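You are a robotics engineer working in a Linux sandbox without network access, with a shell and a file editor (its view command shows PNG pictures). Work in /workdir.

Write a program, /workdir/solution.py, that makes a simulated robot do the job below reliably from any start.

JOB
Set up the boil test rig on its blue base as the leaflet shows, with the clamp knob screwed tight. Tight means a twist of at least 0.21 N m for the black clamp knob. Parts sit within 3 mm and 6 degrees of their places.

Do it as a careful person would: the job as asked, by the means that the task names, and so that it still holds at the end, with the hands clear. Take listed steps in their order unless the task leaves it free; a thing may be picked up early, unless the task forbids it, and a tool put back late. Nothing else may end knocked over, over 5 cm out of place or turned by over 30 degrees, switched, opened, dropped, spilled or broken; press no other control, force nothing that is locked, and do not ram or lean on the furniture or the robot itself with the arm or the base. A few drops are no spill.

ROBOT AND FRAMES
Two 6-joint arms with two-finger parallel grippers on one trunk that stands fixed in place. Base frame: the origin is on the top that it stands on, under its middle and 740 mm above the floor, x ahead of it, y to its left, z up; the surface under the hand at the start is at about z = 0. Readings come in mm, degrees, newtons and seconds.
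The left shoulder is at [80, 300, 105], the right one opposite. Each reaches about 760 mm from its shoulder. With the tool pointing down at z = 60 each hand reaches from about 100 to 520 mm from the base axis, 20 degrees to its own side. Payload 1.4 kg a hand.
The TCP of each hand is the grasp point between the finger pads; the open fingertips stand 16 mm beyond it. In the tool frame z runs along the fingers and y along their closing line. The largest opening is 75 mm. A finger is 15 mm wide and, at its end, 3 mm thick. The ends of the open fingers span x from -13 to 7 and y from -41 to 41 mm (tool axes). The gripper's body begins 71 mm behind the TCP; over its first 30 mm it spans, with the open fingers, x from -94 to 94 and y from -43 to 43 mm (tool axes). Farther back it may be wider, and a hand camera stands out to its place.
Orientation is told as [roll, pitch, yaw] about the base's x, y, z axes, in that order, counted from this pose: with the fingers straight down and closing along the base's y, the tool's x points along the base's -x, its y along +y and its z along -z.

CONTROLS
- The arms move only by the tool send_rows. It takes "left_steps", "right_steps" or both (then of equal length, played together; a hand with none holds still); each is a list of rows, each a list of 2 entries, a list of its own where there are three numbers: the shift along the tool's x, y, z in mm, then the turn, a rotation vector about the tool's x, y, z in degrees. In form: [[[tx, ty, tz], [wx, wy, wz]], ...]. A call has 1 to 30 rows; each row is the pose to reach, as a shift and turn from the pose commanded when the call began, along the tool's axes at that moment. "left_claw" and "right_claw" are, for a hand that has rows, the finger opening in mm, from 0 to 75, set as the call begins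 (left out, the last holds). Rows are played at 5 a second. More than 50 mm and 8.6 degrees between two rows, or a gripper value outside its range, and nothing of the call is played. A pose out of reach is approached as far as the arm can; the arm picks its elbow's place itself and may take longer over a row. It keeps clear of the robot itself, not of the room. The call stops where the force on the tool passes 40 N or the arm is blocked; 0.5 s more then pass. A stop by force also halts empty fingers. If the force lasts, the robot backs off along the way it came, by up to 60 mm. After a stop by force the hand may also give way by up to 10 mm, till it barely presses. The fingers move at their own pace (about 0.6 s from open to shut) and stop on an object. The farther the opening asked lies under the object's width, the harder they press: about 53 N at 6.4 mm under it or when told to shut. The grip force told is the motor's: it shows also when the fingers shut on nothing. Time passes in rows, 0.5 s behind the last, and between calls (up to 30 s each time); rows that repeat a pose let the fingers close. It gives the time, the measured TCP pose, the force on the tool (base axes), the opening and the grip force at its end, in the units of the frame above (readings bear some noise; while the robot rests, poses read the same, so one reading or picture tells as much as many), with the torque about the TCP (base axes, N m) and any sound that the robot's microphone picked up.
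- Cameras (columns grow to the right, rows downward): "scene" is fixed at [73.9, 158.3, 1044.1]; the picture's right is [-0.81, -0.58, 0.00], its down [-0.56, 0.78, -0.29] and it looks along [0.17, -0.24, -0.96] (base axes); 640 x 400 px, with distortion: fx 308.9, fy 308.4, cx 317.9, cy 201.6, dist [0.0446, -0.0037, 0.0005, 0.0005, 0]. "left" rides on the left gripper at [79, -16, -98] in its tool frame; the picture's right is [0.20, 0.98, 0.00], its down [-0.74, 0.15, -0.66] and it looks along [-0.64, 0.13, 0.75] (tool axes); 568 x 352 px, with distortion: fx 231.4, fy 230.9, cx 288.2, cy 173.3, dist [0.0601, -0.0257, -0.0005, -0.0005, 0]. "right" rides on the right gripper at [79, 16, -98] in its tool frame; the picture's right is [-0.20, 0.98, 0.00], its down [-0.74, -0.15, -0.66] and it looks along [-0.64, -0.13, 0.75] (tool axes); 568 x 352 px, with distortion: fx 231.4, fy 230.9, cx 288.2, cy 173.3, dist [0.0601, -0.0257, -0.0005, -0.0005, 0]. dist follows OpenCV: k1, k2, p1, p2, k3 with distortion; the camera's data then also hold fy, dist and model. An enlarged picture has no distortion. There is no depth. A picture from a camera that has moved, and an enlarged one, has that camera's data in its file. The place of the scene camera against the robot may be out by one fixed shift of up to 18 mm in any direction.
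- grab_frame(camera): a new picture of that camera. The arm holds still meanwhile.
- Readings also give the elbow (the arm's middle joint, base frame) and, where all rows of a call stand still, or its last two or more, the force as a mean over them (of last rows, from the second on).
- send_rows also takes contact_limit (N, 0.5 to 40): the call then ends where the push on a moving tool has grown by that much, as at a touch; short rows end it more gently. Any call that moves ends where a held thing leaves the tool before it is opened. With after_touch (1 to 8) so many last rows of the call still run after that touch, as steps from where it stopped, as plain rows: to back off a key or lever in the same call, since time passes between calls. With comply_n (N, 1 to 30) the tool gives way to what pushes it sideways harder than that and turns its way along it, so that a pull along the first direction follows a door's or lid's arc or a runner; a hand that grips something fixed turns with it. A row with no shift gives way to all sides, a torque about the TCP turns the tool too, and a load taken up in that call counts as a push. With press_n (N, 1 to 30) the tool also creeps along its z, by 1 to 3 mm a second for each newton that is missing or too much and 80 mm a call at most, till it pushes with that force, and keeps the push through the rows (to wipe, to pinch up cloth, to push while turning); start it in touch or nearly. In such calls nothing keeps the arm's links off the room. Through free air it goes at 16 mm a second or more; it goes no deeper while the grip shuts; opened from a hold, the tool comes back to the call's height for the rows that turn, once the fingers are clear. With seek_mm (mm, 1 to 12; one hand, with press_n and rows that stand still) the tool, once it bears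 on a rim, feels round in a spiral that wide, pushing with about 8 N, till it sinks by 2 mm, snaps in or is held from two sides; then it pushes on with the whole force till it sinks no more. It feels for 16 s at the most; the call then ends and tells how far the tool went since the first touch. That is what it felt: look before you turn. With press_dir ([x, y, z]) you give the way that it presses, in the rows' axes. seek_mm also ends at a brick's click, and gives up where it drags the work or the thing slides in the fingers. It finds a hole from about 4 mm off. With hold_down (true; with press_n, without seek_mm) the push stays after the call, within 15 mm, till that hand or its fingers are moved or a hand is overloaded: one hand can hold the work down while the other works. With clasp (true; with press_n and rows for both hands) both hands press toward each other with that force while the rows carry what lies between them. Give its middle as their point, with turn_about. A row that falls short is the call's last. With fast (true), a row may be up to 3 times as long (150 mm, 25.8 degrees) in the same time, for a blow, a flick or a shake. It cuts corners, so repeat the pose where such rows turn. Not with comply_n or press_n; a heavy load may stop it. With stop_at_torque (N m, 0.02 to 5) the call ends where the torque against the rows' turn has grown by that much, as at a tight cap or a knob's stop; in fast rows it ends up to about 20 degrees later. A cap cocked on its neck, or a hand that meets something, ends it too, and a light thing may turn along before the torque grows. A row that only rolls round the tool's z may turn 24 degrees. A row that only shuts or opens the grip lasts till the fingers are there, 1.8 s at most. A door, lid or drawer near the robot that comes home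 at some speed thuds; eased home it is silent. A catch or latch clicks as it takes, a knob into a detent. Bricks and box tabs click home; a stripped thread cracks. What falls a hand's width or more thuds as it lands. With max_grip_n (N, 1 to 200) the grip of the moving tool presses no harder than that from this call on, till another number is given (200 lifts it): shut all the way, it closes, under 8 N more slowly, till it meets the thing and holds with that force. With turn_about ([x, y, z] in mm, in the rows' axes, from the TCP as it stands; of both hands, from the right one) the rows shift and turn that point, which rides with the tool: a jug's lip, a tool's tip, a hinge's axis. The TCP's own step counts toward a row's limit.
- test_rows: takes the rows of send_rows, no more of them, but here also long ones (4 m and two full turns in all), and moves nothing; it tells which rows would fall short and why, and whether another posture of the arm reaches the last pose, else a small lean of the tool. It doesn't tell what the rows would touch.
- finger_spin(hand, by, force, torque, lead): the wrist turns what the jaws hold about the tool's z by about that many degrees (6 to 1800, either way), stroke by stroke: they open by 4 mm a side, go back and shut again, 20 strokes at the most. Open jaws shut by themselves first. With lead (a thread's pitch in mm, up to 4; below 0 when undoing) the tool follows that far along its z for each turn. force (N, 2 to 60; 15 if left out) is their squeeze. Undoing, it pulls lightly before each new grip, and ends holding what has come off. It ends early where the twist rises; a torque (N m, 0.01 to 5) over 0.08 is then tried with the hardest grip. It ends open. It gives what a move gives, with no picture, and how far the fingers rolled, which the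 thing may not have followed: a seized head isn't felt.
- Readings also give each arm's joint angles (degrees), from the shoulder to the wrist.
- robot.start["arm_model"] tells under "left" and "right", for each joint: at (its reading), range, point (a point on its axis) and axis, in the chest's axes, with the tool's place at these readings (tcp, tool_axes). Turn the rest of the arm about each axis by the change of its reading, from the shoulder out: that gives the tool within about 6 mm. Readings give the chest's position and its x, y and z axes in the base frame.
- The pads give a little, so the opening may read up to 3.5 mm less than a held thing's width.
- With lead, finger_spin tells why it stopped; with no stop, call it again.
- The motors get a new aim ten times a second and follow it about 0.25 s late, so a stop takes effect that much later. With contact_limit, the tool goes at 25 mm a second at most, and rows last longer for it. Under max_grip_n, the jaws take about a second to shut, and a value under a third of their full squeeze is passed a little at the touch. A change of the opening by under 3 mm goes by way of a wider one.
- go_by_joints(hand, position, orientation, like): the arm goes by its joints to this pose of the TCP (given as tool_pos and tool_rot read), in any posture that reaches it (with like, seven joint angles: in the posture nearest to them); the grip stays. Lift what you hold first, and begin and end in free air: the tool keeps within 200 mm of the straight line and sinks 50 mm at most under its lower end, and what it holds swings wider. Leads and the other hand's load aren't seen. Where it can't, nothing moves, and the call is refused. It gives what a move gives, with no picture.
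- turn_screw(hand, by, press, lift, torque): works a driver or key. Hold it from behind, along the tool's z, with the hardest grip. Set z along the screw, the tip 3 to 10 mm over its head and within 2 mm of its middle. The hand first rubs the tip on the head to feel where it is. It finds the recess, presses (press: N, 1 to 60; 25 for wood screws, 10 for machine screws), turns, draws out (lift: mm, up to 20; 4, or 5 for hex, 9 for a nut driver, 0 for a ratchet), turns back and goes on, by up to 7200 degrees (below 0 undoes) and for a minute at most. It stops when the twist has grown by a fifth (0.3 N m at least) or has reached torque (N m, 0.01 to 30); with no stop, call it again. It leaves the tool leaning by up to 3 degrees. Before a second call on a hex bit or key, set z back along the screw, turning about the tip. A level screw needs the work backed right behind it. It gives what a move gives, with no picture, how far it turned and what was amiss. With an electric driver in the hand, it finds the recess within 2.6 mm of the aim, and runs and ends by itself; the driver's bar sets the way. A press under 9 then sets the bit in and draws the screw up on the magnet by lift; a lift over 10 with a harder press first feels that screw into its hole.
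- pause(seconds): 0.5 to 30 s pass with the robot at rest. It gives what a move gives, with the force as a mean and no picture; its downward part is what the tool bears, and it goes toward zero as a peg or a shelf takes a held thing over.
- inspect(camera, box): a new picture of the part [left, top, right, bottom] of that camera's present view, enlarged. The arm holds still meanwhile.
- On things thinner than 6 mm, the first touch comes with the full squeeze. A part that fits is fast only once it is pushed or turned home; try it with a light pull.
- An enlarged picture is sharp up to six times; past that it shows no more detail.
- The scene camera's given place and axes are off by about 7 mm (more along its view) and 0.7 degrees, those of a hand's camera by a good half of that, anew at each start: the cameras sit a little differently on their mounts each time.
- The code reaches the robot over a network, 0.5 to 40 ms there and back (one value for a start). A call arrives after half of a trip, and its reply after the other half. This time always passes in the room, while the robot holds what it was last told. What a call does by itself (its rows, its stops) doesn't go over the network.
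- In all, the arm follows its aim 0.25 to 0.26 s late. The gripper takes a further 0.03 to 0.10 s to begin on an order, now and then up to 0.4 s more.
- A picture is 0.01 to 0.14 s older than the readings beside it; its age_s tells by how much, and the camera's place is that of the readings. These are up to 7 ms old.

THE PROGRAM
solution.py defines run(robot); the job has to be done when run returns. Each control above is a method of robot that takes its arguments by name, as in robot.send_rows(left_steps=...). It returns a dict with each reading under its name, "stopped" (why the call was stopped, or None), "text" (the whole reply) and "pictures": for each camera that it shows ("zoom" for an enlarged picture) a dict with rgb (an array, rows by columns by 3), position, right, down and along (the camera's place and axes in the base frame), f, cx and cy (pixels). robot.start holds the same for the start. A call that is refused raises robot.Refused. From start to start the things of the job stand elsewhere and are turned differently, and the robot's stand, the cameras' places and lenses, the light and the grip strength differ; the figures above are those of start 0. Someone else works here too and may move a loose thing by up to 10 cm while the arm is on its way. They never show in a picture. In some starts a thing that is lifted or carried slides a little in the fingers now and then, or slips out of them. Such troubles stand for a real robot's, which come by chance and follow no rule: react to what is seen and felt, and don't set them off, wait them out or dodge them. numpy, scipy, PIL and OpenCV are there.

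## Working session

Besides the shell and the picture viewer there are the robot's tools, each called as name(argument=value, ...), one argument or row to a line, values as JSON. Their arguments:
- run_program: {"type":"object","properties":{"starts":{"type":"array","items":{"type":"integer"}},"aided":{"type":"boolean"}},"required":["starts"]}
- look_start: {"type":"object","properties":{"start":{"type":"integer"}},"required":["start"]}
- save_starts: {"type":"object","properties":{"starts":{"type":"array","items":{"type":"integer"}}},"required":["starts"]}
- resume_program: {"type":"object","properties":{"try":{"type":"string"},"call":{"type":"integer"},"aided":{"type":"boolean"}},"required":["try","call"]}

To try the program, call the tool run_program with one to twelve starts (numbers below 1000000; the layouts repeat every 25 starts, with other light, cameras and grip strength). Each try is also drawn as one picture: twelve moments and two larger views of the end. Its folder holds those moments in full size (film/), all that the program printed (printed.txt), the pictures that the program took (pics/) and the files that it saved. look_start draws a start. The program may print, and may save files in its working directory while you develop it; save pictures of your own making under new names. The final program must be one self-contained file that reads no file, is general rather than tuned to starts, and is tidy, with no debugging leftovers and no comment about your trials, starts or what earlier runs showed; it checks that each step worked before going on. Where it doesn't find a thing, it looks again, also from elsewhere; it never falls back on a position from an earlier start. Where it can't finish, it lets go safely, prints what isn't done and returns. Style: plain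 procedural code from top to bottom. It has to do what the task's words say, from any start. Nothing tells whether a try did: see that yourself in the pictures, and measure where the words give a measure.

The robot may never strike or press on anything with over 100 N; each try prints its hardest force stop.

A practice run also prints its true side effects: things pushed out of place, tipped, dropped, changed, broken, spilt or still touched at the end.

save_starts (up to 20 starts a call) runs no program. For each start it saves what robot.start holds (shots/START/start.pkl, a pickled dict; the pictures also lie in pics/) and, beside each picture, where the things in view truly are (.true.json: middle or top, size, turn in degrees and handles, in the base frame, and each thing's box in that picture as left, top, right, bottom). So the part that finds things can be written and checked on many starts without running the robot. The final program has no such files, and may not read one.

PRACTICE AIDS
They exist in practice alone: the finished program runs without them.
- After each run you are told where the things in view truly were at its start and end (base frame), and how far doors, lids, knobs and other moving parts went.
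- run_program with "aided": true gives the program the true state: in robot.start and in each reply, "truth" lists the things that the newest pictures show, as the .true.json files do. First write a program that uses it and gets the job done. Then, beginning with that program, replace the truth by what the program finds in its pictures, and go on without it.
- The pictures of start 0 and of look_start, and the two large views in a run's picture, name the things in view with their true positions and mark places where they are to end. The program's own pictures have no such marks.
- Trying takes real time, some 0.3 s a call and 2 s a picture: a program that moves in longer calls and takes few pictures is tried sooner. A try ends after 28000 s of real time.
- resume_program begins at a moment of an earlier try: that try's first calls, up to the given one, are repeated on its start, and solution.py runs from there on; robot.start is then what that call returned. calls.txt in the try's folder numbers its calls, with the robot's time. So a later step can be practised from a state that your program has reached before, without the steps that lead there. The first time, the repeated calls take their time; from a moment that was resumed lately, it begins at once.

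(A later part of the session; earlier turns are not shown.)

```bash
cd /workdir; sed -n 1,360p src/j_hand.py
```

```text
# ---------------------------------------------------------------- watching closely
# A track is what is known of one shape's pose: the pose and the information on it, kept up from picture to picture.

SEEN = 0.42
SCATTER = np.vstack([np.zeros(6), np.kron(np.random.default_rng(0).normal(size=(30, 6)), [[1.2], [-1.2]])])


def new_track(shape, T, point, mm, degrees):
    """A track that is loose by so much along and about the axes of T's frame, at this point of that frame."""
    R, lever = T[:3, :3], point - apply(T, shape["middle"])
    rows = np.block([[R, np.radians(np.cross(R.T, lever)).T], [0 * R, R]])
    no_spin = np.diag([0, 0, 0, 0, 0, 20 * shape.get("round", False)])
    known = rows.T @ held_by(mm, degrees) @ rows + no_spin
    return Record(shape=shape, pose=T, known=known, share=0.0, in_view=0.0, evidence=0.0)


def refit(track, sights, mm, count=400, tries=1):
    """Bring the track up to these sights, seeking its edges within so many millimetres, from so many guesses."""
    pic, C, _ = sights[0]
    middle = track.shape["middle"]
    per_mm = pic["f"] / norm(apply(track.pose, middle) - C[:3, 3])
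    reach = np.geomspace(max(mm * per_mm, 3), max(0.5 * per_mm, 2), 4)

    def merit(fit):
        gone = nudge_of(inverse(track.pose) @ fit.pose, middle)
        return fit.share - 0.004 * gone @ track.known @ gone

    starts = SCATTER[:tries] @ np.linalg.cholesky(np.linalg.inv(track.known)).T
    fits = [fit_pose(track.shape, track.pose, sights, track.known, reach, count, start) for start in starts]
    fit = max(fits, key=merit)
    track.share, track.in_view, track.evidence = fit.share, fit.in_view, fit.evidence
    if fit.share > SEEN:
        track.pose = fit.pose
        track.known = np.linalg.inv(np.linalg.inv(track.known + fit.told) + np.linalg.inv(held_by(0.4, 0.25)))
    return fit.share > SEEN


def missing(track, least=SEEN):
    return track.share < least and track.in_view > 0.3


def box_around(kind, T, margin):
    skin = apply(T, kind.skin)
    return corners_around((skin.min(0) + skin.max(0)) / 2, np.ptp(skin, axis=0) / 2 + margin)


def hold_track(arm, looseness=1.0):
    mm, degrees = looseness * np.array([(1.5, 0.8, 1.5), (1.5, 4, 2)])
    return new_track(arm.load.kind.shape, arm.hold, PINCH, mm, degrees)


def watch_hold(job, arm, track, pics):
    """See how the hand holds its load; if that matches worse than before, it may have slid and is sought widely."""
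    back = inverse(tool_pose(job, arm))
    sights = [(pic, back @ C, [(shape, back @ T) for shape, T in blockers])
              for pic, C, blockers in sights_of(job, pics, arm.load)]
    usual = track.share or 0.68
    refit(track, sights, 3, tries=3 if track.share else 9)
    for looseness, poor in ((3, usual - 0.08), (8, SEEN + 0.06)):
        if track.share < poor:
            wide = hold_track(arm, looseness)
            refit(wide, sights, 4, tries=33)
            track = wide if wide.share > max(track.share + 0.06, SEEN) else track
    arm.hold = track.pose
    return track


# ---------------------------------------------------------------- watching the rig
# A camera tells little along its line of sight, so the free hand watches from the side. While the hands work at the
# rig, each arm's frame is trimmed till the rig lies in its pictures where it is held to be.

SWAYING = (POT_RING, POT, LID, BUNG, PROBE_ARM, KNOB, THERMOMETER)
RIG_CORNERS = corners_around((0, 0, 95), (67, 100, 95))


def trim(job, arm, pics, things):
    """Set the arm's frame, and with it these pictures of its camera, right by the base and the things on it.

    Where that matches badly, the base may have been pushed over the board, and is sought more widely.
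    """
    back, sights = inverse(job.base.pose), sights_of(job, pics, job.base, *things)
    shape = mesh(*[placed(back @ thing.pose, solid) for thing in (job.base, *things) for solid in thing.kind.solids])
    track = arm.rig or new_track(shape, job.base.pose, tool_pose(job, arm)[:3, 3], 2.0, (0.35, 0.35, 0.6))
    track.shape, track.pose = shape, job.base.pose
    refit(track, sights, 2.5 if arm.rig else 5, 1200)
    if track.share < 0.58 and track.in_view > 0.1:
        wide = new_track(shape, job.base.pose, apply(job.base.pose, (*POST, 80)), (7, 7, 1.5), (0.3, 0.3, 4))
        if refit(wide, sights, 6, 300, 41) and refit(wide, sights, 2.5, 1200) and wide.share > track.share + 0.06:
            track = wide
    arm.rig, shift = track, job.base.pose @ inverse(track.pose)
    arm.foot = shift @ arm.foot
    for pic in pics:
        pic["pose"] = shift @ pic["pose"]


def end_trims(job):
    """Undo the trims. The base is loose, so most of what they agree on is taken for a move of its own."""
    middle = apply(job.base.pose, BASE.middle)
    seen = [nudge_of(FOOT[arm.hand] @ inverse(arm.foot), middle) for arm in job.arms.values() if arm.rig]
    if seen:
        move = np.mean(seen, 0) * (1, 1, 0, 0, 0, 1)
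        shift = nudge(move * np.clip(norm(move) / 5, 0.5, 1), middle)
        for thing in (job.base, *job.mounted):
            thing.pose = shift @ thing.pose
    for arm in job.arms.values():
        arm.foot, arm.rig = FOOT[arm.hand], None


def review(job, pics, things):
    """See anew how these mounted things sit, each starting from where the thing that bears it now is."""
    before = {thing: thing.pose for thing in (job.base, *job.mounted)}
    for thing, step in zip(job.mounted, LEAFLET_STEPS):
        bearer = receiver(job, step)
        if thing in things:
            thing.pose = bearer.pose @ between(step.seat, inverse(before[bearer]) @ thing.pose, 0.7)
            mm = 0.6, 0.6, 1.5 if step.kind is KNOB else 0.5
            track = new_track(thing.kind.shape, thing.pose, thing.pose[:3, 3], mm, (1.2, 1.2, 2))
            if refit(track, sights_of(job, pics, thing), 2.5, 300) and track.in_view > 0.15:
                thing.pose = track.pose


def watch_rig(job, viewers, points, anew):
    """Close pictures of the points from these hands, in trimmed frames; anew, what can sway is reviewed too."""
    close, swaying = [], [thing for thing in job.mounted if thing.kind in SWAYING]
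    for arm in viewers:
        for holder in filter(lambda holder: holder.load, job.arms.values()):
            holder.load.pose = tool_pose(job, holder) @ holder.hold
        pics = [look(job, arm, points), look(job, arm, apply(job.base.pose, RIG_CORNERS))]
        if anew and swaying and arm is not viewers[-1]:
            trim(job, arm, pics, [thing for thing in job.mounted if thing not in swaying])
            review(job, pics, swaying)
        trim(job, arm, pics, job.mounted)
        close.append(pics[0])
    return [{**pic, "grippers": grippers_of(job)} for pic in close]


def post_witness(job, arm, points, tools):
    """Bring the other hand to where it sees the points from the side, clear of this arm at those tool poses.

    A second try at a step is watched from another side than the last. Gives the arms to look with, this one last.
    """
    middle, other = points.mean(0), other_arm(job, arm)
    own = unit(apply(tools[0], arm.given_mount[:3, 3]) - middle)

    def liking(_, q, eyes):
        ways = eyes - middle
        across, anew = (np.linalg.norm(np.cross(unit(ways), way), axis=1) for way in (own, job.watched_from))
        off_range = np.abs(np.linalg.norm(ways, axis=1) - 250)
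        return 5 * np.minimum(across, 0.9) + 4 * anew - np.abs(elevation(ways) - 30) / 20 - off_range / 100

    opening = opening_of(job, arm) + RELEASE_GAP
    keep_off = [b for T in tools for b in arm_blocks(arm, solve_joints(arm.foot, T), opening)]
    try:
        take_view(job, best_views(job, [other], points, liking, keep_off=keep_off, margin=28), False)
    except Trouble:
        go_home(job, other)
        return [arm]
    job.watched_from = unit(apply(tool_pose(job, other), other.given_mount[:3, 3]) - middle)
    return [other, arm]


# ---------------------------------------------------------------- taking and setting down

def pinch_height(job, arm):
    return apply(tool_pose(job, arm), PINCH)[2]


def lead_of(job, arm):
    """How far the aim lies below the hand; it grows as the hand presses down."""
    return np.diff(apply(chain(arm.foot, np.array([arm.aim, read_joints(job, arm)]))[-1], PINCH)[:, 2])[0]


def lift(job, arm, T):
    if not glide(job, arm, T, 14.0):
        glide(job, arm, T, 14.0)


def over(thing, T, tool):
    """The tool drawn up along its pads till its fingertips are well clear of the thing at T, even if that stands up."""
    depth = max(apply(T, thing.kind.skin)[:, 2].max(), BOARD_TOP + usual_height(thing.kind)) - apply(tool, PINCH)[2]
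    return shifted(tool, max(BENCH_RISES[0], depth + 20) * upward(tool))


def first_sight(job, arm, thing):
    """A track of the thing from close by; it is sought widely where it matches poorly, and also upside down."""
    kind, T, middle = thing.kind, thing.pose, apply(thing.pose, thing.kind.middle)
    sights = sights_of(job, [look(job, arm, box_around(kind, T, 12))], thing)
    level = abs(wrap(angle_between(T[:3, 2], Z), 90)) < 3 and len(leanings(job, middle, kind.radius)) == 1
    tilt = 1.0 if level else 5.0
    track = new_track(kind.shape, T, middle, (4, 4, 2), (tilt, tilt, 1.5 if kind is SCREEN and not job.setbacks else 6))
    refit(track, sights, 3, tries=17)
    if track.share < 0.56:
        wide = new_track(kind.shape, T, middle, (7, 7, 3), (5, 5, 12))
        refit(wide, sights, 4, tries=41)
        track = wide if wide.share > track.share + 0.08 else track
    if 180 in kind.rests:
        upside_down = track.pose @ nudge(np.r_[0, 0, 0, 180 * X], kind.middle)
        other = new_track(kind.shape, upside_down, middle, (3, 3, 2), (2, 2, 3))
        refit(other, sights, 3, tries=5)
        track = other if other.evidence > 1.25 * track.evidence and other.share > track.share else track
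    if track.share < max(0.52 - 0.025 * job.setbacks, SEEN) and (track.in_view > 0.3 or job.setbacks < 4):
        forget(job, thing, middle, "is not where it was")
    return track


def close_on(job, thing, plan, track, back):
    """Come up to the thing from that way back, following it in the pictures, and grip it.

    Tells False, with the fingers still open, if it lies otherwise than was planned for.
    """
    arm, kind, tool_on_part = plan.arm, thing.kind, inverse(thing.pose) @ plan.tool
    for rise in (28, 17, 11):
        if rise < 28:
            refit(track, sights_of(job, [look(job, arm, box_around(kind, thing.pose, 12))], thing), 3, tries=3)
        if missing(track, 0.3):
            forget(job, thing, apply(thing.pose, kind.middle), "is not where it was")
        thing.pose = track.pose
        if max(np.divide(gap(thing.pose @ tool_on_part, plan.tool), (10, 10))) > 1:
            return False
        if not glide(job, arm, shifted(thing.pose @ tool_on_part, rise * back), 10.0):
            raise Trouble(f"the hand could not get to the {kind.name}")
    for rise in (7.5, 4.5, 2, 0):
        if not job.stopped and norm(job.reading[arm.hand + "_wrist_force"]) < 11:
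            glide(job, arm, shifted(thing.pose @ tool_on_part, rise * back))
    if max(np.divide(gap(tool_pose(job, arm), thing.pose @ tool_on_part), (4, 3))) > 1:
        raise Trouble(f"the fingers could not get round the {kind.name}")
    set_claw(job, arm, 0)
    if opening_of(job, arm) < max(plan.width - 4.5, 0.3) or opening_of(job, arm) > plan.width + 2.5:
        set_claw(job, arm, plan.width + TAKE_GAP)
        raise Trouble(f"the fingers missed the {kind.name}")
    arm.load, arm.grip_width, arm.held_width, thing.held = thing, plan.width, opening_of(job, arm), True
    arm.hold = inverse(tool_pose(job, arm)) @ thing.pose
    arm.hold[1, 3] -= (arm.hold @ np.append(apply(tool_on_part, PINCH), 1))[1]
    return True


def confirm_hold(job, arm):
    """Feel and see that the hand has its load; a hold that isn't seen is not to be tried at the seat."""
    check_hold(job, arm)
    pic = look(job, arm, box_around(arm.load.kind, tool_pose(job, arm) @ arm.hold, 14))
    arm.tries_left = 0 if missing(watch_hold(job, arm, hold_track(arm), [pic])) else 3


def take(job, thing, plan):
    """Come down on the thing and lift it; tells False if it lies otherwise than was planned for."""
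    arm, clear = plan.arm, over(thing, thing.pose, plan.tool)
    go_home(job, other_arm(job, arm))
    travel(job, arm, solve_joints(arm.foot, clear), plan.width + TAKE_GAP)
    track = first_sight(job, arm, thing)
    try:
        if not close_on(job, thing, plan, track, upward(plan.tool)):
            return False
    finally:
        if not (arm.load and plan.in_place):
            lift(job, arm, clear)
    confirm_hold(job, arm)
    return True


def pass_on(job, giver, plan):
    """Hold the load out to the other hand, and let go only once that has it."""
    thing, taker = giver.load, plan.arm
    go_home(job, taker)
    travel(job, giver, plan.posture)
    rest(job, 1.5)
    thing.pose, plan.tool = tool_pose(job, giver) @ giver.hold, tool_pose(job, giver) @ plan.beside
    travel(job, taker, solve_joints(taker.foot, plan.tool @ BACKED_OFF), plan.width + TAKE_GAP)
    check_hold(job, giver)
    rest(job, 1.5)
    track = new_track(thing.kind.shape, thing.pose, apply(thing.pose, thing.kind.middle), 4, 2.5)
    if not refit(track, sights_of(job, [look(job, taker, box_around(thing.kind, thing.pose, 16))], thing), 3, tries=25):
        raise Trouble(f"the other hand does not see the {thing.kind.name}")
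    try:
        if not close_on(job, thing, plan, track, -plan.tool[:3, 2]):
            raise Trouble(f"the {thing.kind.name} is not held as it seemed")
        giver.load = None
        set_claw(job, giver, giver.grip_width + TAKE_GAP)
        lift(job, giver, tool_pose(job, giver) @ BACKED_OFF)
    finally:
        lift(job, taker, plan.tool @ BACKED_OFF)
    job.route, job.stops = "seat", []
    confirm_hold(job, taker)


def lower(job, arm, T, rises, steer_down_to, push=5.0):
    """Step down through the rises over the tool pose T till something holds the hand up; tells the rise left."""
    start, goal, arm.slack = lead_of(job, arm), apply(T, PINCH)[2], arm.aim - read_joints(job, arm)
    for before, rise in zip([pinch_height(job, arm) - goal, *rises], rises):
        height = pinch_height(job, arm)
        if rise >= steer_down_to:
            done = glide(job, arm, shifted(T, rise * Z), 6.0)
        else:
            done = trace(job, arm, shifted(T, np.linspace(before * Z, rise * Z, 2 + int(abs(before - rise) / 6))))
        check_hold(job, arm)
        start += np.clip(lead_of(job, arm) - start, 0, 0.1 * abs(height - pinch_height(job, arm)))
        if not done or lead_of(job, arm) - start > push:
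            break
    return pinch_height(job, arm) - goal


def let_go(job, arm):
    """Take the push off, and open the fingers just enough."""
    relax(job, arm)
    thing = arm.load
    thing.pose, thing.held, arm.load = tool_pose(job, arm) @ arm.hold, False, None
    set_claw(job, arm, arm.grip_width + RELEASE_GAP)


def set_down(job, arm, tool):
    """Put what the hand holds on the bench, with the tool at about that pose."""
    clear = over(arm.load, tool @ arm.hold, tool)
    go_home(job, other_arm(job, arm))
    travel(job, arm, solve_joints(arm.foot, clear))
    try:
        lower(job, arm, tool, (20, 9, 5, 2, -1, -3, -5), 2, 3.0)
        let_go(job, arm)
        set_claw(job, arm, arm.grip_width + TAKE_GAP)
    finally:
        lift(job, arm, clear)


# ---------------------------------------------------------------- seating a part

def as_seated(job, step, T):
    """Of the poses that are just like T for the step's part, the one that is turned most like its seat."""
    poses = T @ step.kind.same
    return poses[(poses[:, :3, :3] * seat_of(job, step)[:3, :3]).sum((1, 2)).argmax()]


def at_seat(job, step, T):
    """Is the step's part, at this pose, on its way in?"""
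    off = inverse(seat_of(job, step)) @ as_seated(job, step, T)
    return norm(off[:2, 3]) < 7 and -5 < off[2, 3] < step.entry + 6 and angle_between(off[:3, 2], Z) < 12


def misfit(job, step, T):
    """How badly the step's part sits at this pose; up to 1 is good, and 1.35 about the most that will do."""
    seat = receiver(job, step).pose @ step.seat
    point = 90 * X if step.kind in (POT_RING, PROBE_ARM) else step.kind.middle
    height, tilt = apply(inverse(seat), T[:3, 3])[2], angle_between(T[:3, 2], seat[:3, 2])
    from_place, from_best = (norm((apply(T, point) - apply(goal, point))[:2])
                             for goal in (place_of(job, step), seat_of(job, step)))
    aside = min(from_place, from_best + 1)
    proud = height if step.kind is KNOB else abs(height)
    return max(proud / (3.2 if step.kind is PROBE_ARM else 2.2), tilt / 4.5, aside / 2.2)


def put_in(job, arm, step, viewers, drop):
    """Line up what the hand holds by the pictures and lower it; where it is held up, look again and try once more."""
    planned, track = seat_of(job, step) @ inverse(arm.hold), hold_track(arm)
    height = pinch_height(job, arm) - apply(planned, PINCH)[2]
    halts = step.entry + np.array([15, 8, 5.5]) if height > step.entry + 10 else [min(height + 3, step.entry + 5.5)] * 2
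    for attempt in range(3):
        for number, rise in enumerate(halts):
            now = tool_pose(job, arm) @ arm.hold
            points = np.vstack([box_around(step.kind, now, 8),
                                box_around(step.kind, shifted(now, -min(rise + 8, 30) * Z), 14)])
            pics = watch_rig(job, viewers, points, number == 0)
```

```bash
cd /workdir; sed -n 361,700p src/j_hand.py; cat src/z_run.py
```

```text
            track = watch_hold(job, arm, track, pics)
            review(job, pics, [receiver(job, step)])
            goal = seat_of(job, step) @ inverse(arm.hold)
            if max(np.divide(gap(goal, planned), (12, 8))) > 1:
                raise Trouble(f"the {step.kind.name} has slid in the fingers")
            glide(job, arm, shifted(goal, rise * Z), 6.0)
            check_hold(job, arm)
        rises = [rise for rise in step.entry + np.r_[3, 0.5, -2, -4.5, -8:-200:-9] if drop + 1.5 < rise < halts[-1]]
        rises += [drop] if drop else [0, -1.5, -2.5, -3.5]
        left = lower(job, arm, goal, rises, step.entry - 3, 5.0 + attempt)
        foot = apply(arm.hold, step.kind.foot)
        astray = norm((apply(tool_pose(job, arm), foot) - apply(goal, foot))[:2]) > 5
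        if left < drop + 2.5 or (attempt and left < step.entry - 12 and not astray):
            return left
        relax(job, arm)
        if astray:
            break
        halts = [min(left + 7, step.entry + 5.5)] * 2
        glide(job, arm, shifted(goal, halts[0] * Z), 6.0)
    raise Trouble(f"the {step.kind.name} stopped {left:.0f} mm short of its seat")


def check_seat(job, step, thing, viewers):
    """Look whether the thing, now free, sits where it should; only then does it count as mounted."""
    guesses, thing.pose = (seat_of(job, step), thing.pose), seat_of(job, step)
    pics = watch_rig(job, viewers, box_around(step.kind, thing.pose, 22), True)
    tracks = [new_track(step.kind.shape, T, T[:3, 3], mm, 2.5) for T, mm in zip(guesses, (1.2, (2.5, 2.5, 4)))]
    for track, tries in zip(tracks, (5, 13)):
        refit(track, sights_of(job, pics, thing), 2.5, tries=tries)
    track = tracks[int(tracks[1].share > tracks[0].share + 0.05)]
    if track.in_view > 0.15:
        if track.share < SEEN:
            forget(job, thing, thing.pose[:3, 3] * (1, 1, 0), "is not in its seat")
        thing.pose = track.pose
        if misfit(job, step, thing.pose) > job.leeway:
            job.leeway = min(job.leeway + 0.2, 1.6)
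            raise Trouble(f"the {step.kind.name} sits askew")
    thing.seated = True
    job.mounted.append(thing)


def seat(job, arm, step, tool, drop):
    """Put what the hand holds into its seat, with the tool ending at about that pose, and see that it sits."""
    thing, place = arm.load, seat_of(job, step)
    arm.hold = inverse(tool) @ as_seated(job, step, tool @ arm.hold)
    top = step.entry + 26
    if at_seat(job, step, tool_pose(job, arm) @ arm.hold):
        top = min(top, pinch_height(job, arm) - apply(tool, PINCH)[2] + BENCH_RISES[0])
    else:
        go_home(job, other_arm(job, arm))
        travel(job, arm, solve_joints(arm.foot, shifted(tool, top * Z)))
    skin, foot = job.dice.permutation(step.kind.skin)[:12], step.kind.foot
    points = np.vstack([apply(shifted(place, (min(top, step.entry) + 8) * Z), skin * (1, 1, 0.3) + 0.7 * foot),
                        apply(place, skin[:6] * (1, 1, 0) + (2 * step.kind.middle[2] - foot[2] + 4) * Z)])
    viewers = post_witness(job, arm, points, shifted(tool, np.linspace(top * Z, drop * Z, 4)))
    try:
        try:
            check_hold(job, arm)
            left = put_in(job, arm, step, viewers, drop)
            let_go(job, arm)
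        except Trouble as trouble:
            if arm.load:
                raise
            print(trouble)
            thing.pose = tool_pose(job, arm) @ arm.hold
            job.things.append(thing)
            set_claw(job, arm, arm.grip_width + RELEASE_GAP)
        lift(job, arm, shifted(tool_pose(job, arm), min(22, apply(tool, PINCH)[2] + top - pinch_height(job, arm)) * Z))
        arm.rig = None
        check_seat(job, step.upright, thing, viewers)
    finally:
        if not arm.load or top > step.entry + 10:
            lift(job, arm, shifted(tool, top * Z))
        end_trims(job)


def only_hold(arm):
    return Record(tools=inverse(arm.hold)[None], widths=np.array([arm.grip_width]), costs=np.zeros(1))


def put_aside(job, arm):
    """Set what the hand holds on the bench: at one of the rated stops or, failing these, just as it hangs."""
    thing = arm.load
    tool = best_stop(job, arm, thing, only_hold(arm))[2]
    if tool is None:
        turns = np.array([tool_axes(yaw, 20) for yaw in range(0, 360, 45)]) @ arm.hold[:3, :3]
        job.stops = [(0.0, T) for T in free_places(job, thing, turns)]
        tool = best_stop(job, arm, thing, only_hold(arm))[2]
    if tool is None:
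        raise Trouble(f"there is no place to set the {thing.kind.name} down")
    job.stops = []
    set_down(job, arm, tool)


def deliver(job, arm, step):
    """Take what the hand holds to its seat or, if this hold won't do for that, to the other hand or the bench."""
    check_hold(job, arm)
    thing, now = arm.load, tool_pose(job, arm) @ arm.hold
    if at_seat(job, step, now):
        return seat(job, arm, step, seat_of(job, step) @ inverse(as_seated(job, step, now)) @ tool_pose(job, arm), 0)
    options = [(ways_to_seat(job, arm, thing, only_hold(arm), way_in), way_in) for way_in in [step, *step.slanted]]
    ways, way_in = min(options, key=lambda option: option[0].costs[0] + option[1].cost)
    if arm.tries_left > 0 or thing.kind is SCREEN:
        if ways.costs[0] < (np.inf if job.route == "seat" else REGRIP_COST):
            arm.tries_left -= 1
            return seat(job, arm, way_in, ways.tools[0], ways.left[0])
        if job.route == "hand" or thing.kind is SCREEN:
            arm.tries_left -= 1
            plan = plan_pass(job, arm, thing.kind, inverse(arm.hold), arm.grip_width, onward_costs(job, thing, step))
            if plan.cost == np.inf:
                raise Trouble(f"there is no way to pass on the {thing.kind.name}")
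            return pass_on(job, arm, plan)
    job.stops = job.stops or rate_stops(job, thing, onward_costs(job, thing, step))
    put_aside(job, arm)


# ---------------------------------------------------------------- screwing the knob tight
# The arm cannot point straight down that high, so the hand swings round the stud, stroke by stroke.

KNOB_DOWN = 183.5
FIRM_TWIST = 0.36
USUAL_DRAG = 0.08


def plan_strokes(job, knob):
    """The arm, the tool's pose at the start of a stroke, the width of the knob there, and the stroke's angle."""
    best = Record(cost=np.inf)
    for arm in job.arms.values():
        holds = holds_of(arm, KNOB)
        for stroke in (120, 105, 90, 75, 60, 45):
            ways = ways_at(job, arm, knob, holds, knob.pose, np.array([25.0, 0, -8]), drop=-8, stroke=stroke)
            costs = ways.costs + holds.costs + 400 / stroke
            k = costs.argmin()
            if costs[k] < best.cost:
                best = Record(arm=arm, tool=ways.tools[k], width=holds.widths[k], stroke=stroke, cost=costs[k])
    if best.cost == np.inf:
        raise Trouble("there is no way to turn the knob")
    best.drags, best.sways = {}, np.zeros((best.stroke + 1, 3))
    return best


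def twist_felt(job, arm, axis):
    lever = (tool_pose(job, arm)[:3, 3] - axis) / 1000
    return job.reading[arm.hand + "_torque"][2] + np.cross(lever, job.reading[arm.hand + "_wrist_force"])[2]


def yielding(job, arm):
    """A level shift that takes off the hand's sideways push on what it grips; the base would slide under little."""
    force = np.multiply(job.reading[arm.hand + "_wrist_force"], (1, 1, 0))
    return 0.45 * unit(force) * np.clip(norm(force) - 1.0, 0, 8)


def turn_once(job, plan, axis, leap):
    """One clockwise stroke in leaps, and in small steps once the knob resists; gives the angle and whether it is firm.

    The plan keeps what earlier strokes met at each angle: the sideways shift that they had to give, and the twist
    of the arm's own friction; only the twist beyond that counts.
    """
    arm, angle, start, twists = plan.arm, 0, tool_pose(job, plan.arm), [0.0]
    while angle < plan.stroke:
        goal = min(angle + 4 if twists[-1] > 0.15 else (angle // leap + 1) * leap, plan.stroke)
        angles = [*np.linspace(angle, goal, 1 + math.ceil((goal - angle) / 6)), goal]
        poses = np.array([shifted(turned(start, -Z * a, axis), plan.sways[round(a)]) for a in angles])
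        done = trace(job, arm, [poses[0], *shifted(poses[1:], yielding(job, arm))])
        plan.sways += np.outer((np.arange(plan.stroke + 1) - angle).clip(0, goal - angle) / 80, yielding(job, arm))
        angle, felt = goal, twist_felt(job, arm, axis)
        before = plan.drags.setdefault(round(angle / 15), [USUAL_DRAG] * 2)
        twists.append(felt - np.median(before))
        before += [felt] if twists[-1] < 0.1 and leap > 10 else []
        if not done or np.mean(twists[-3:]) > FIRM_TWIST or min(twists[-7:]) > 0.7 * FIRM_TWIST:
            return angle, done
    return angle, False


def watch_knob(job, viewers, knob):
    """See how high the knob stands on the stud."""
    end_trims(job)
    rest(job, 1.2)
    pics = watch_rig(job, viewers, box_around(KNOB, knob.pose, 22), False)
    track = new_track(KNOB.shape, knob.pose, knob.pose[:3, 3], (0.4, 0.4, 1.5), 1.0)
    refit(track, sights_of(job, pics, knob), 2, tries=7)
    height = apply(inverse(job.base.pose), track.pose[:3, 3])[2]
    knob.pose = job.base.pose @ pose((*POST, height))
    if missing(track) and height > KNOB_DOWN + 5 and job.setbacks > 1:
        job.mounted.remove(knob)
        forget(job, knob, knob.pose[:3, 3] * (1, 1, 0), "has left the stud")
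    return height


def tighten(job, knob):
    """Turn the knob down its thread till it is home and resists firmly in two strokes running."""
    height = apply(inverse(job.base.pose), knob.pose[:3, 3])[2]
    knob.pose = job.base.pose @ pose((*POST, height))
    plan = plan_strokes(job, knob)
    arm, tool_on_knob = plan.arm, inverse(knob.pose) @ plan.tool
    go_home(job, other_arm(job, arm))
    travel(job, arm, solve_joints(arm.foot, shifted(plan.tool, 25 * Z)), plan.width + TAKE_GAP)
    swept = [turned(shifted(plan.tool, rise * Z), -Z * a, knob.pose[:3, 3])
             for rise in (-8, 20) for a in np.linspace(0, plan.stroke, 5)]
    viewers = post_witness(job, arm, apply(knob.pose, corners_around((0, 0, 0), (20, 20, 10))), swept)
    try:
        glide(job, arm, shifted(plan.tool, 14 * Z))
        strayed, firm = 0.0, False
        for stroke in range(round(9 * 360 / plan.stroke)):
            if stroke % 3 == 0 or strayed > 2.2 or firm:
                height = watch_knob(job, viewers, knob)
            start, axis = knob.pose @ tool_on_knob, knob.pose[:3, 3]
            for _ in range(2 + (stroke == 0)):
                glide(job, arm, start)
            set_claw(job, arm, 0)
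            start = tool_pose(job, arm)
            if abs(opening_of(job, arm) - plan.width) > 4 or norm((apply(start, PINCH) - axis)[:2]) > 6:
                raise Trouble("the fingers missed the knob")
            axis = axis + start[:3, 1] * (start[:3, 1] @ (apply(start, PINCH) - axis))
            was_firm = firm
            angle, firm = turn_once(job, plan, axis, 6 if firm else 35 if height > KNOB_DOWN + 3.5 else 15)
            strayed = norm((apply(tool_pose(job, arm), PINCH) - knob.pose[:3, 3])[:2])
            set_claw(job, arm, plan.width + TAKE_GAP)
            if firm and was_firm and height < KNOB_DOWN + 3.5:
                job.tight = True
                return
            trace(job, arm, [turned(start, -Z * a, axis) for a in np.linspace(angle, 0, 1 + math.ceil(angle / 7.5))])
    finally:
        set_claw(job, arm, plan.width + TAKE_GAP)
        lift(job, arm, shifted(tool_pose(job, arm), 25 * Z))
        end_trims(job)
    raise Trouble("the knob is not tight yet")


# ---------------------------------------------------------------- the job

def inspect_thing(job, thing):
    """Look closely at the thing, steeply, but not so steeply that its top could pass for its bottom."""
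    place = apply(thing.pose, thing.kind.middle)

    def liking(arm, q, eyes):
        ways = eyes - place
        return -np.abs(elevation(ways) - 63) / 10 - np.abs(np.linalg.norm(ways, axis=1) - 260) / 60

    points = corners_around(place, (55, 55, 0))
    scan(job, take_view(job, best_views(job, list(job.arms.values()), points, liking, thing, checks=12)), thing)


def take_stock(job, side=0 * X):
    """Forget where the loose parts lay, and look over the bench till none lacks; after setbacks, over all of it."""
    job.things = [thing for thing in job.things if thing.seated or thing.held or thing.kind is SCREEN]
    survey(job, bench_spots(job), lambda: not job.setbacks and not any(lacking(job, kind) for kind in COLOURS), side)


def locate(job, kind):
    """The loose things of this kind that were seen just now; looks near, then everywhere, then from other sides."""
    if kind is SCREEN:
        return loose(job, kind) or [new_thing(job, SCREEN, job.bench @ T) for T in HOLDERS]
    for side in (0 * X, 0 * X, Y, -Y, X):
        for thing in sorted(loose(job, kind), key=lambda thing: -thing.belief):
            job.last_place = apply(thing.pose, kind.middle)
            inspect_thing(job, thing)
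            found = [t for t in loose(job, kind) if norm(t.pose[:3, 3] - job.last_place) < 140]
            if found:
                job.last_place = None
                return found
        if job.last_place is None:
            take_stock(job, side)
        else:
            spots, place, job.last_place = bench_spots(job), job.last_place, None
            survey(job, spots[np.linalg.norm(spots - place, axis=1) < 200], lambda: not lacking(job, kind), side)
    job.setbacks += 4
    raise Trouble(f"the {kind.name} was not found")


def fetch(job, step):
    """Take the step's part: where it sits askew in its seat, or else from the bench."""
    askew = [thing for thing in loose(job, step.kind) if at_seat(job, step, thing.pose)]
    found = askew or locate(job, step.kind)
    for _ in range(3):
        plans = [(plan_take(job, thing, step, bool(askew)), thing) for thing in found]
        plan, thing = min(plans, key=lambda entry: entry[0].cost)
        thing.belief = 0.0
        if plan.cost == np.inf:
            raise Trouble(f"there is no way to take the {step.kind.name}")
        job.stops, job.route = plan.stops, plan.route
        if take(job, thing, plan):
            return
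    raise Trouble(f"the {step.kind.name} does not lie as it seemed")


def holders(job):
    return [arm for arm in job.arms.values() if arm.load]


def mount(job, step):
    """Carry out one step of the leaflet, starting afresh from how things stand after each setback."""
    job.setbacks, job.leeway, job.watched_from = 0, 1.0, np.zeros(3)
    for _ in range(24):
        try:
            if len(job.mounted) > LEAFLET_STEPS.index(step):
                if step.kind is KNOB:
                    tighten(job, job.mounted[-1])
                return
            if holders(job):
                deliver(job, holders(job)[0], step)
            else:
                fetch(job, step)
        except (Trouble, job.robot.Refused) as trouble:
            job.setbacks += 1
            print(trouble)
            if job.setbacks > 17:
                break
            if job.setbacks % 6 == 0 and not holders(job):
                take_stock(job)
    raise Trouble(f"the {step.kind.name} could not be put in place")


def get_ready(job):
    raise_hands(job)
    first = find_base(job)
    park_arms(job)
    for arm in (first, other_arm(job, first)):
        calibrate(job, arm)
    find_leaflet(job)
    for T in HOLDERS:
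        new_thing(job, SCREEN, job.bench @ T)
    take_stock(job)


def withdraw(job):
    """Set down what a hand still holds, and take both hands away from the rig."""
    for _ in range(3):
        for arm in job.arms.values():
            try:
                if arm.load:
                    put_aside(job, arm)
                go_home(job, arm)
            except (Trouble, job.robot.Refused) as trouble:
                job.setbacks += 1
                print(trouble)


def run(robot):
    job = new_job(robot)
    try:
        get_ready(job)
        for step in LEAFLET_STEPS:
            mount(job, step)
    except Exception as trouble:
        print("Stopping:", trouble)
    withdraw(job)
    undone = [f"mount the {step.kind.name}" for step in LEAFLET_STEPS[len(job.mounted):]]
    undone += [] if job.tight else ["tighten the knob"]
    print("Not done: " + ", ".join(undone) if undone else "The rig is set up and its knob is tight.")
```

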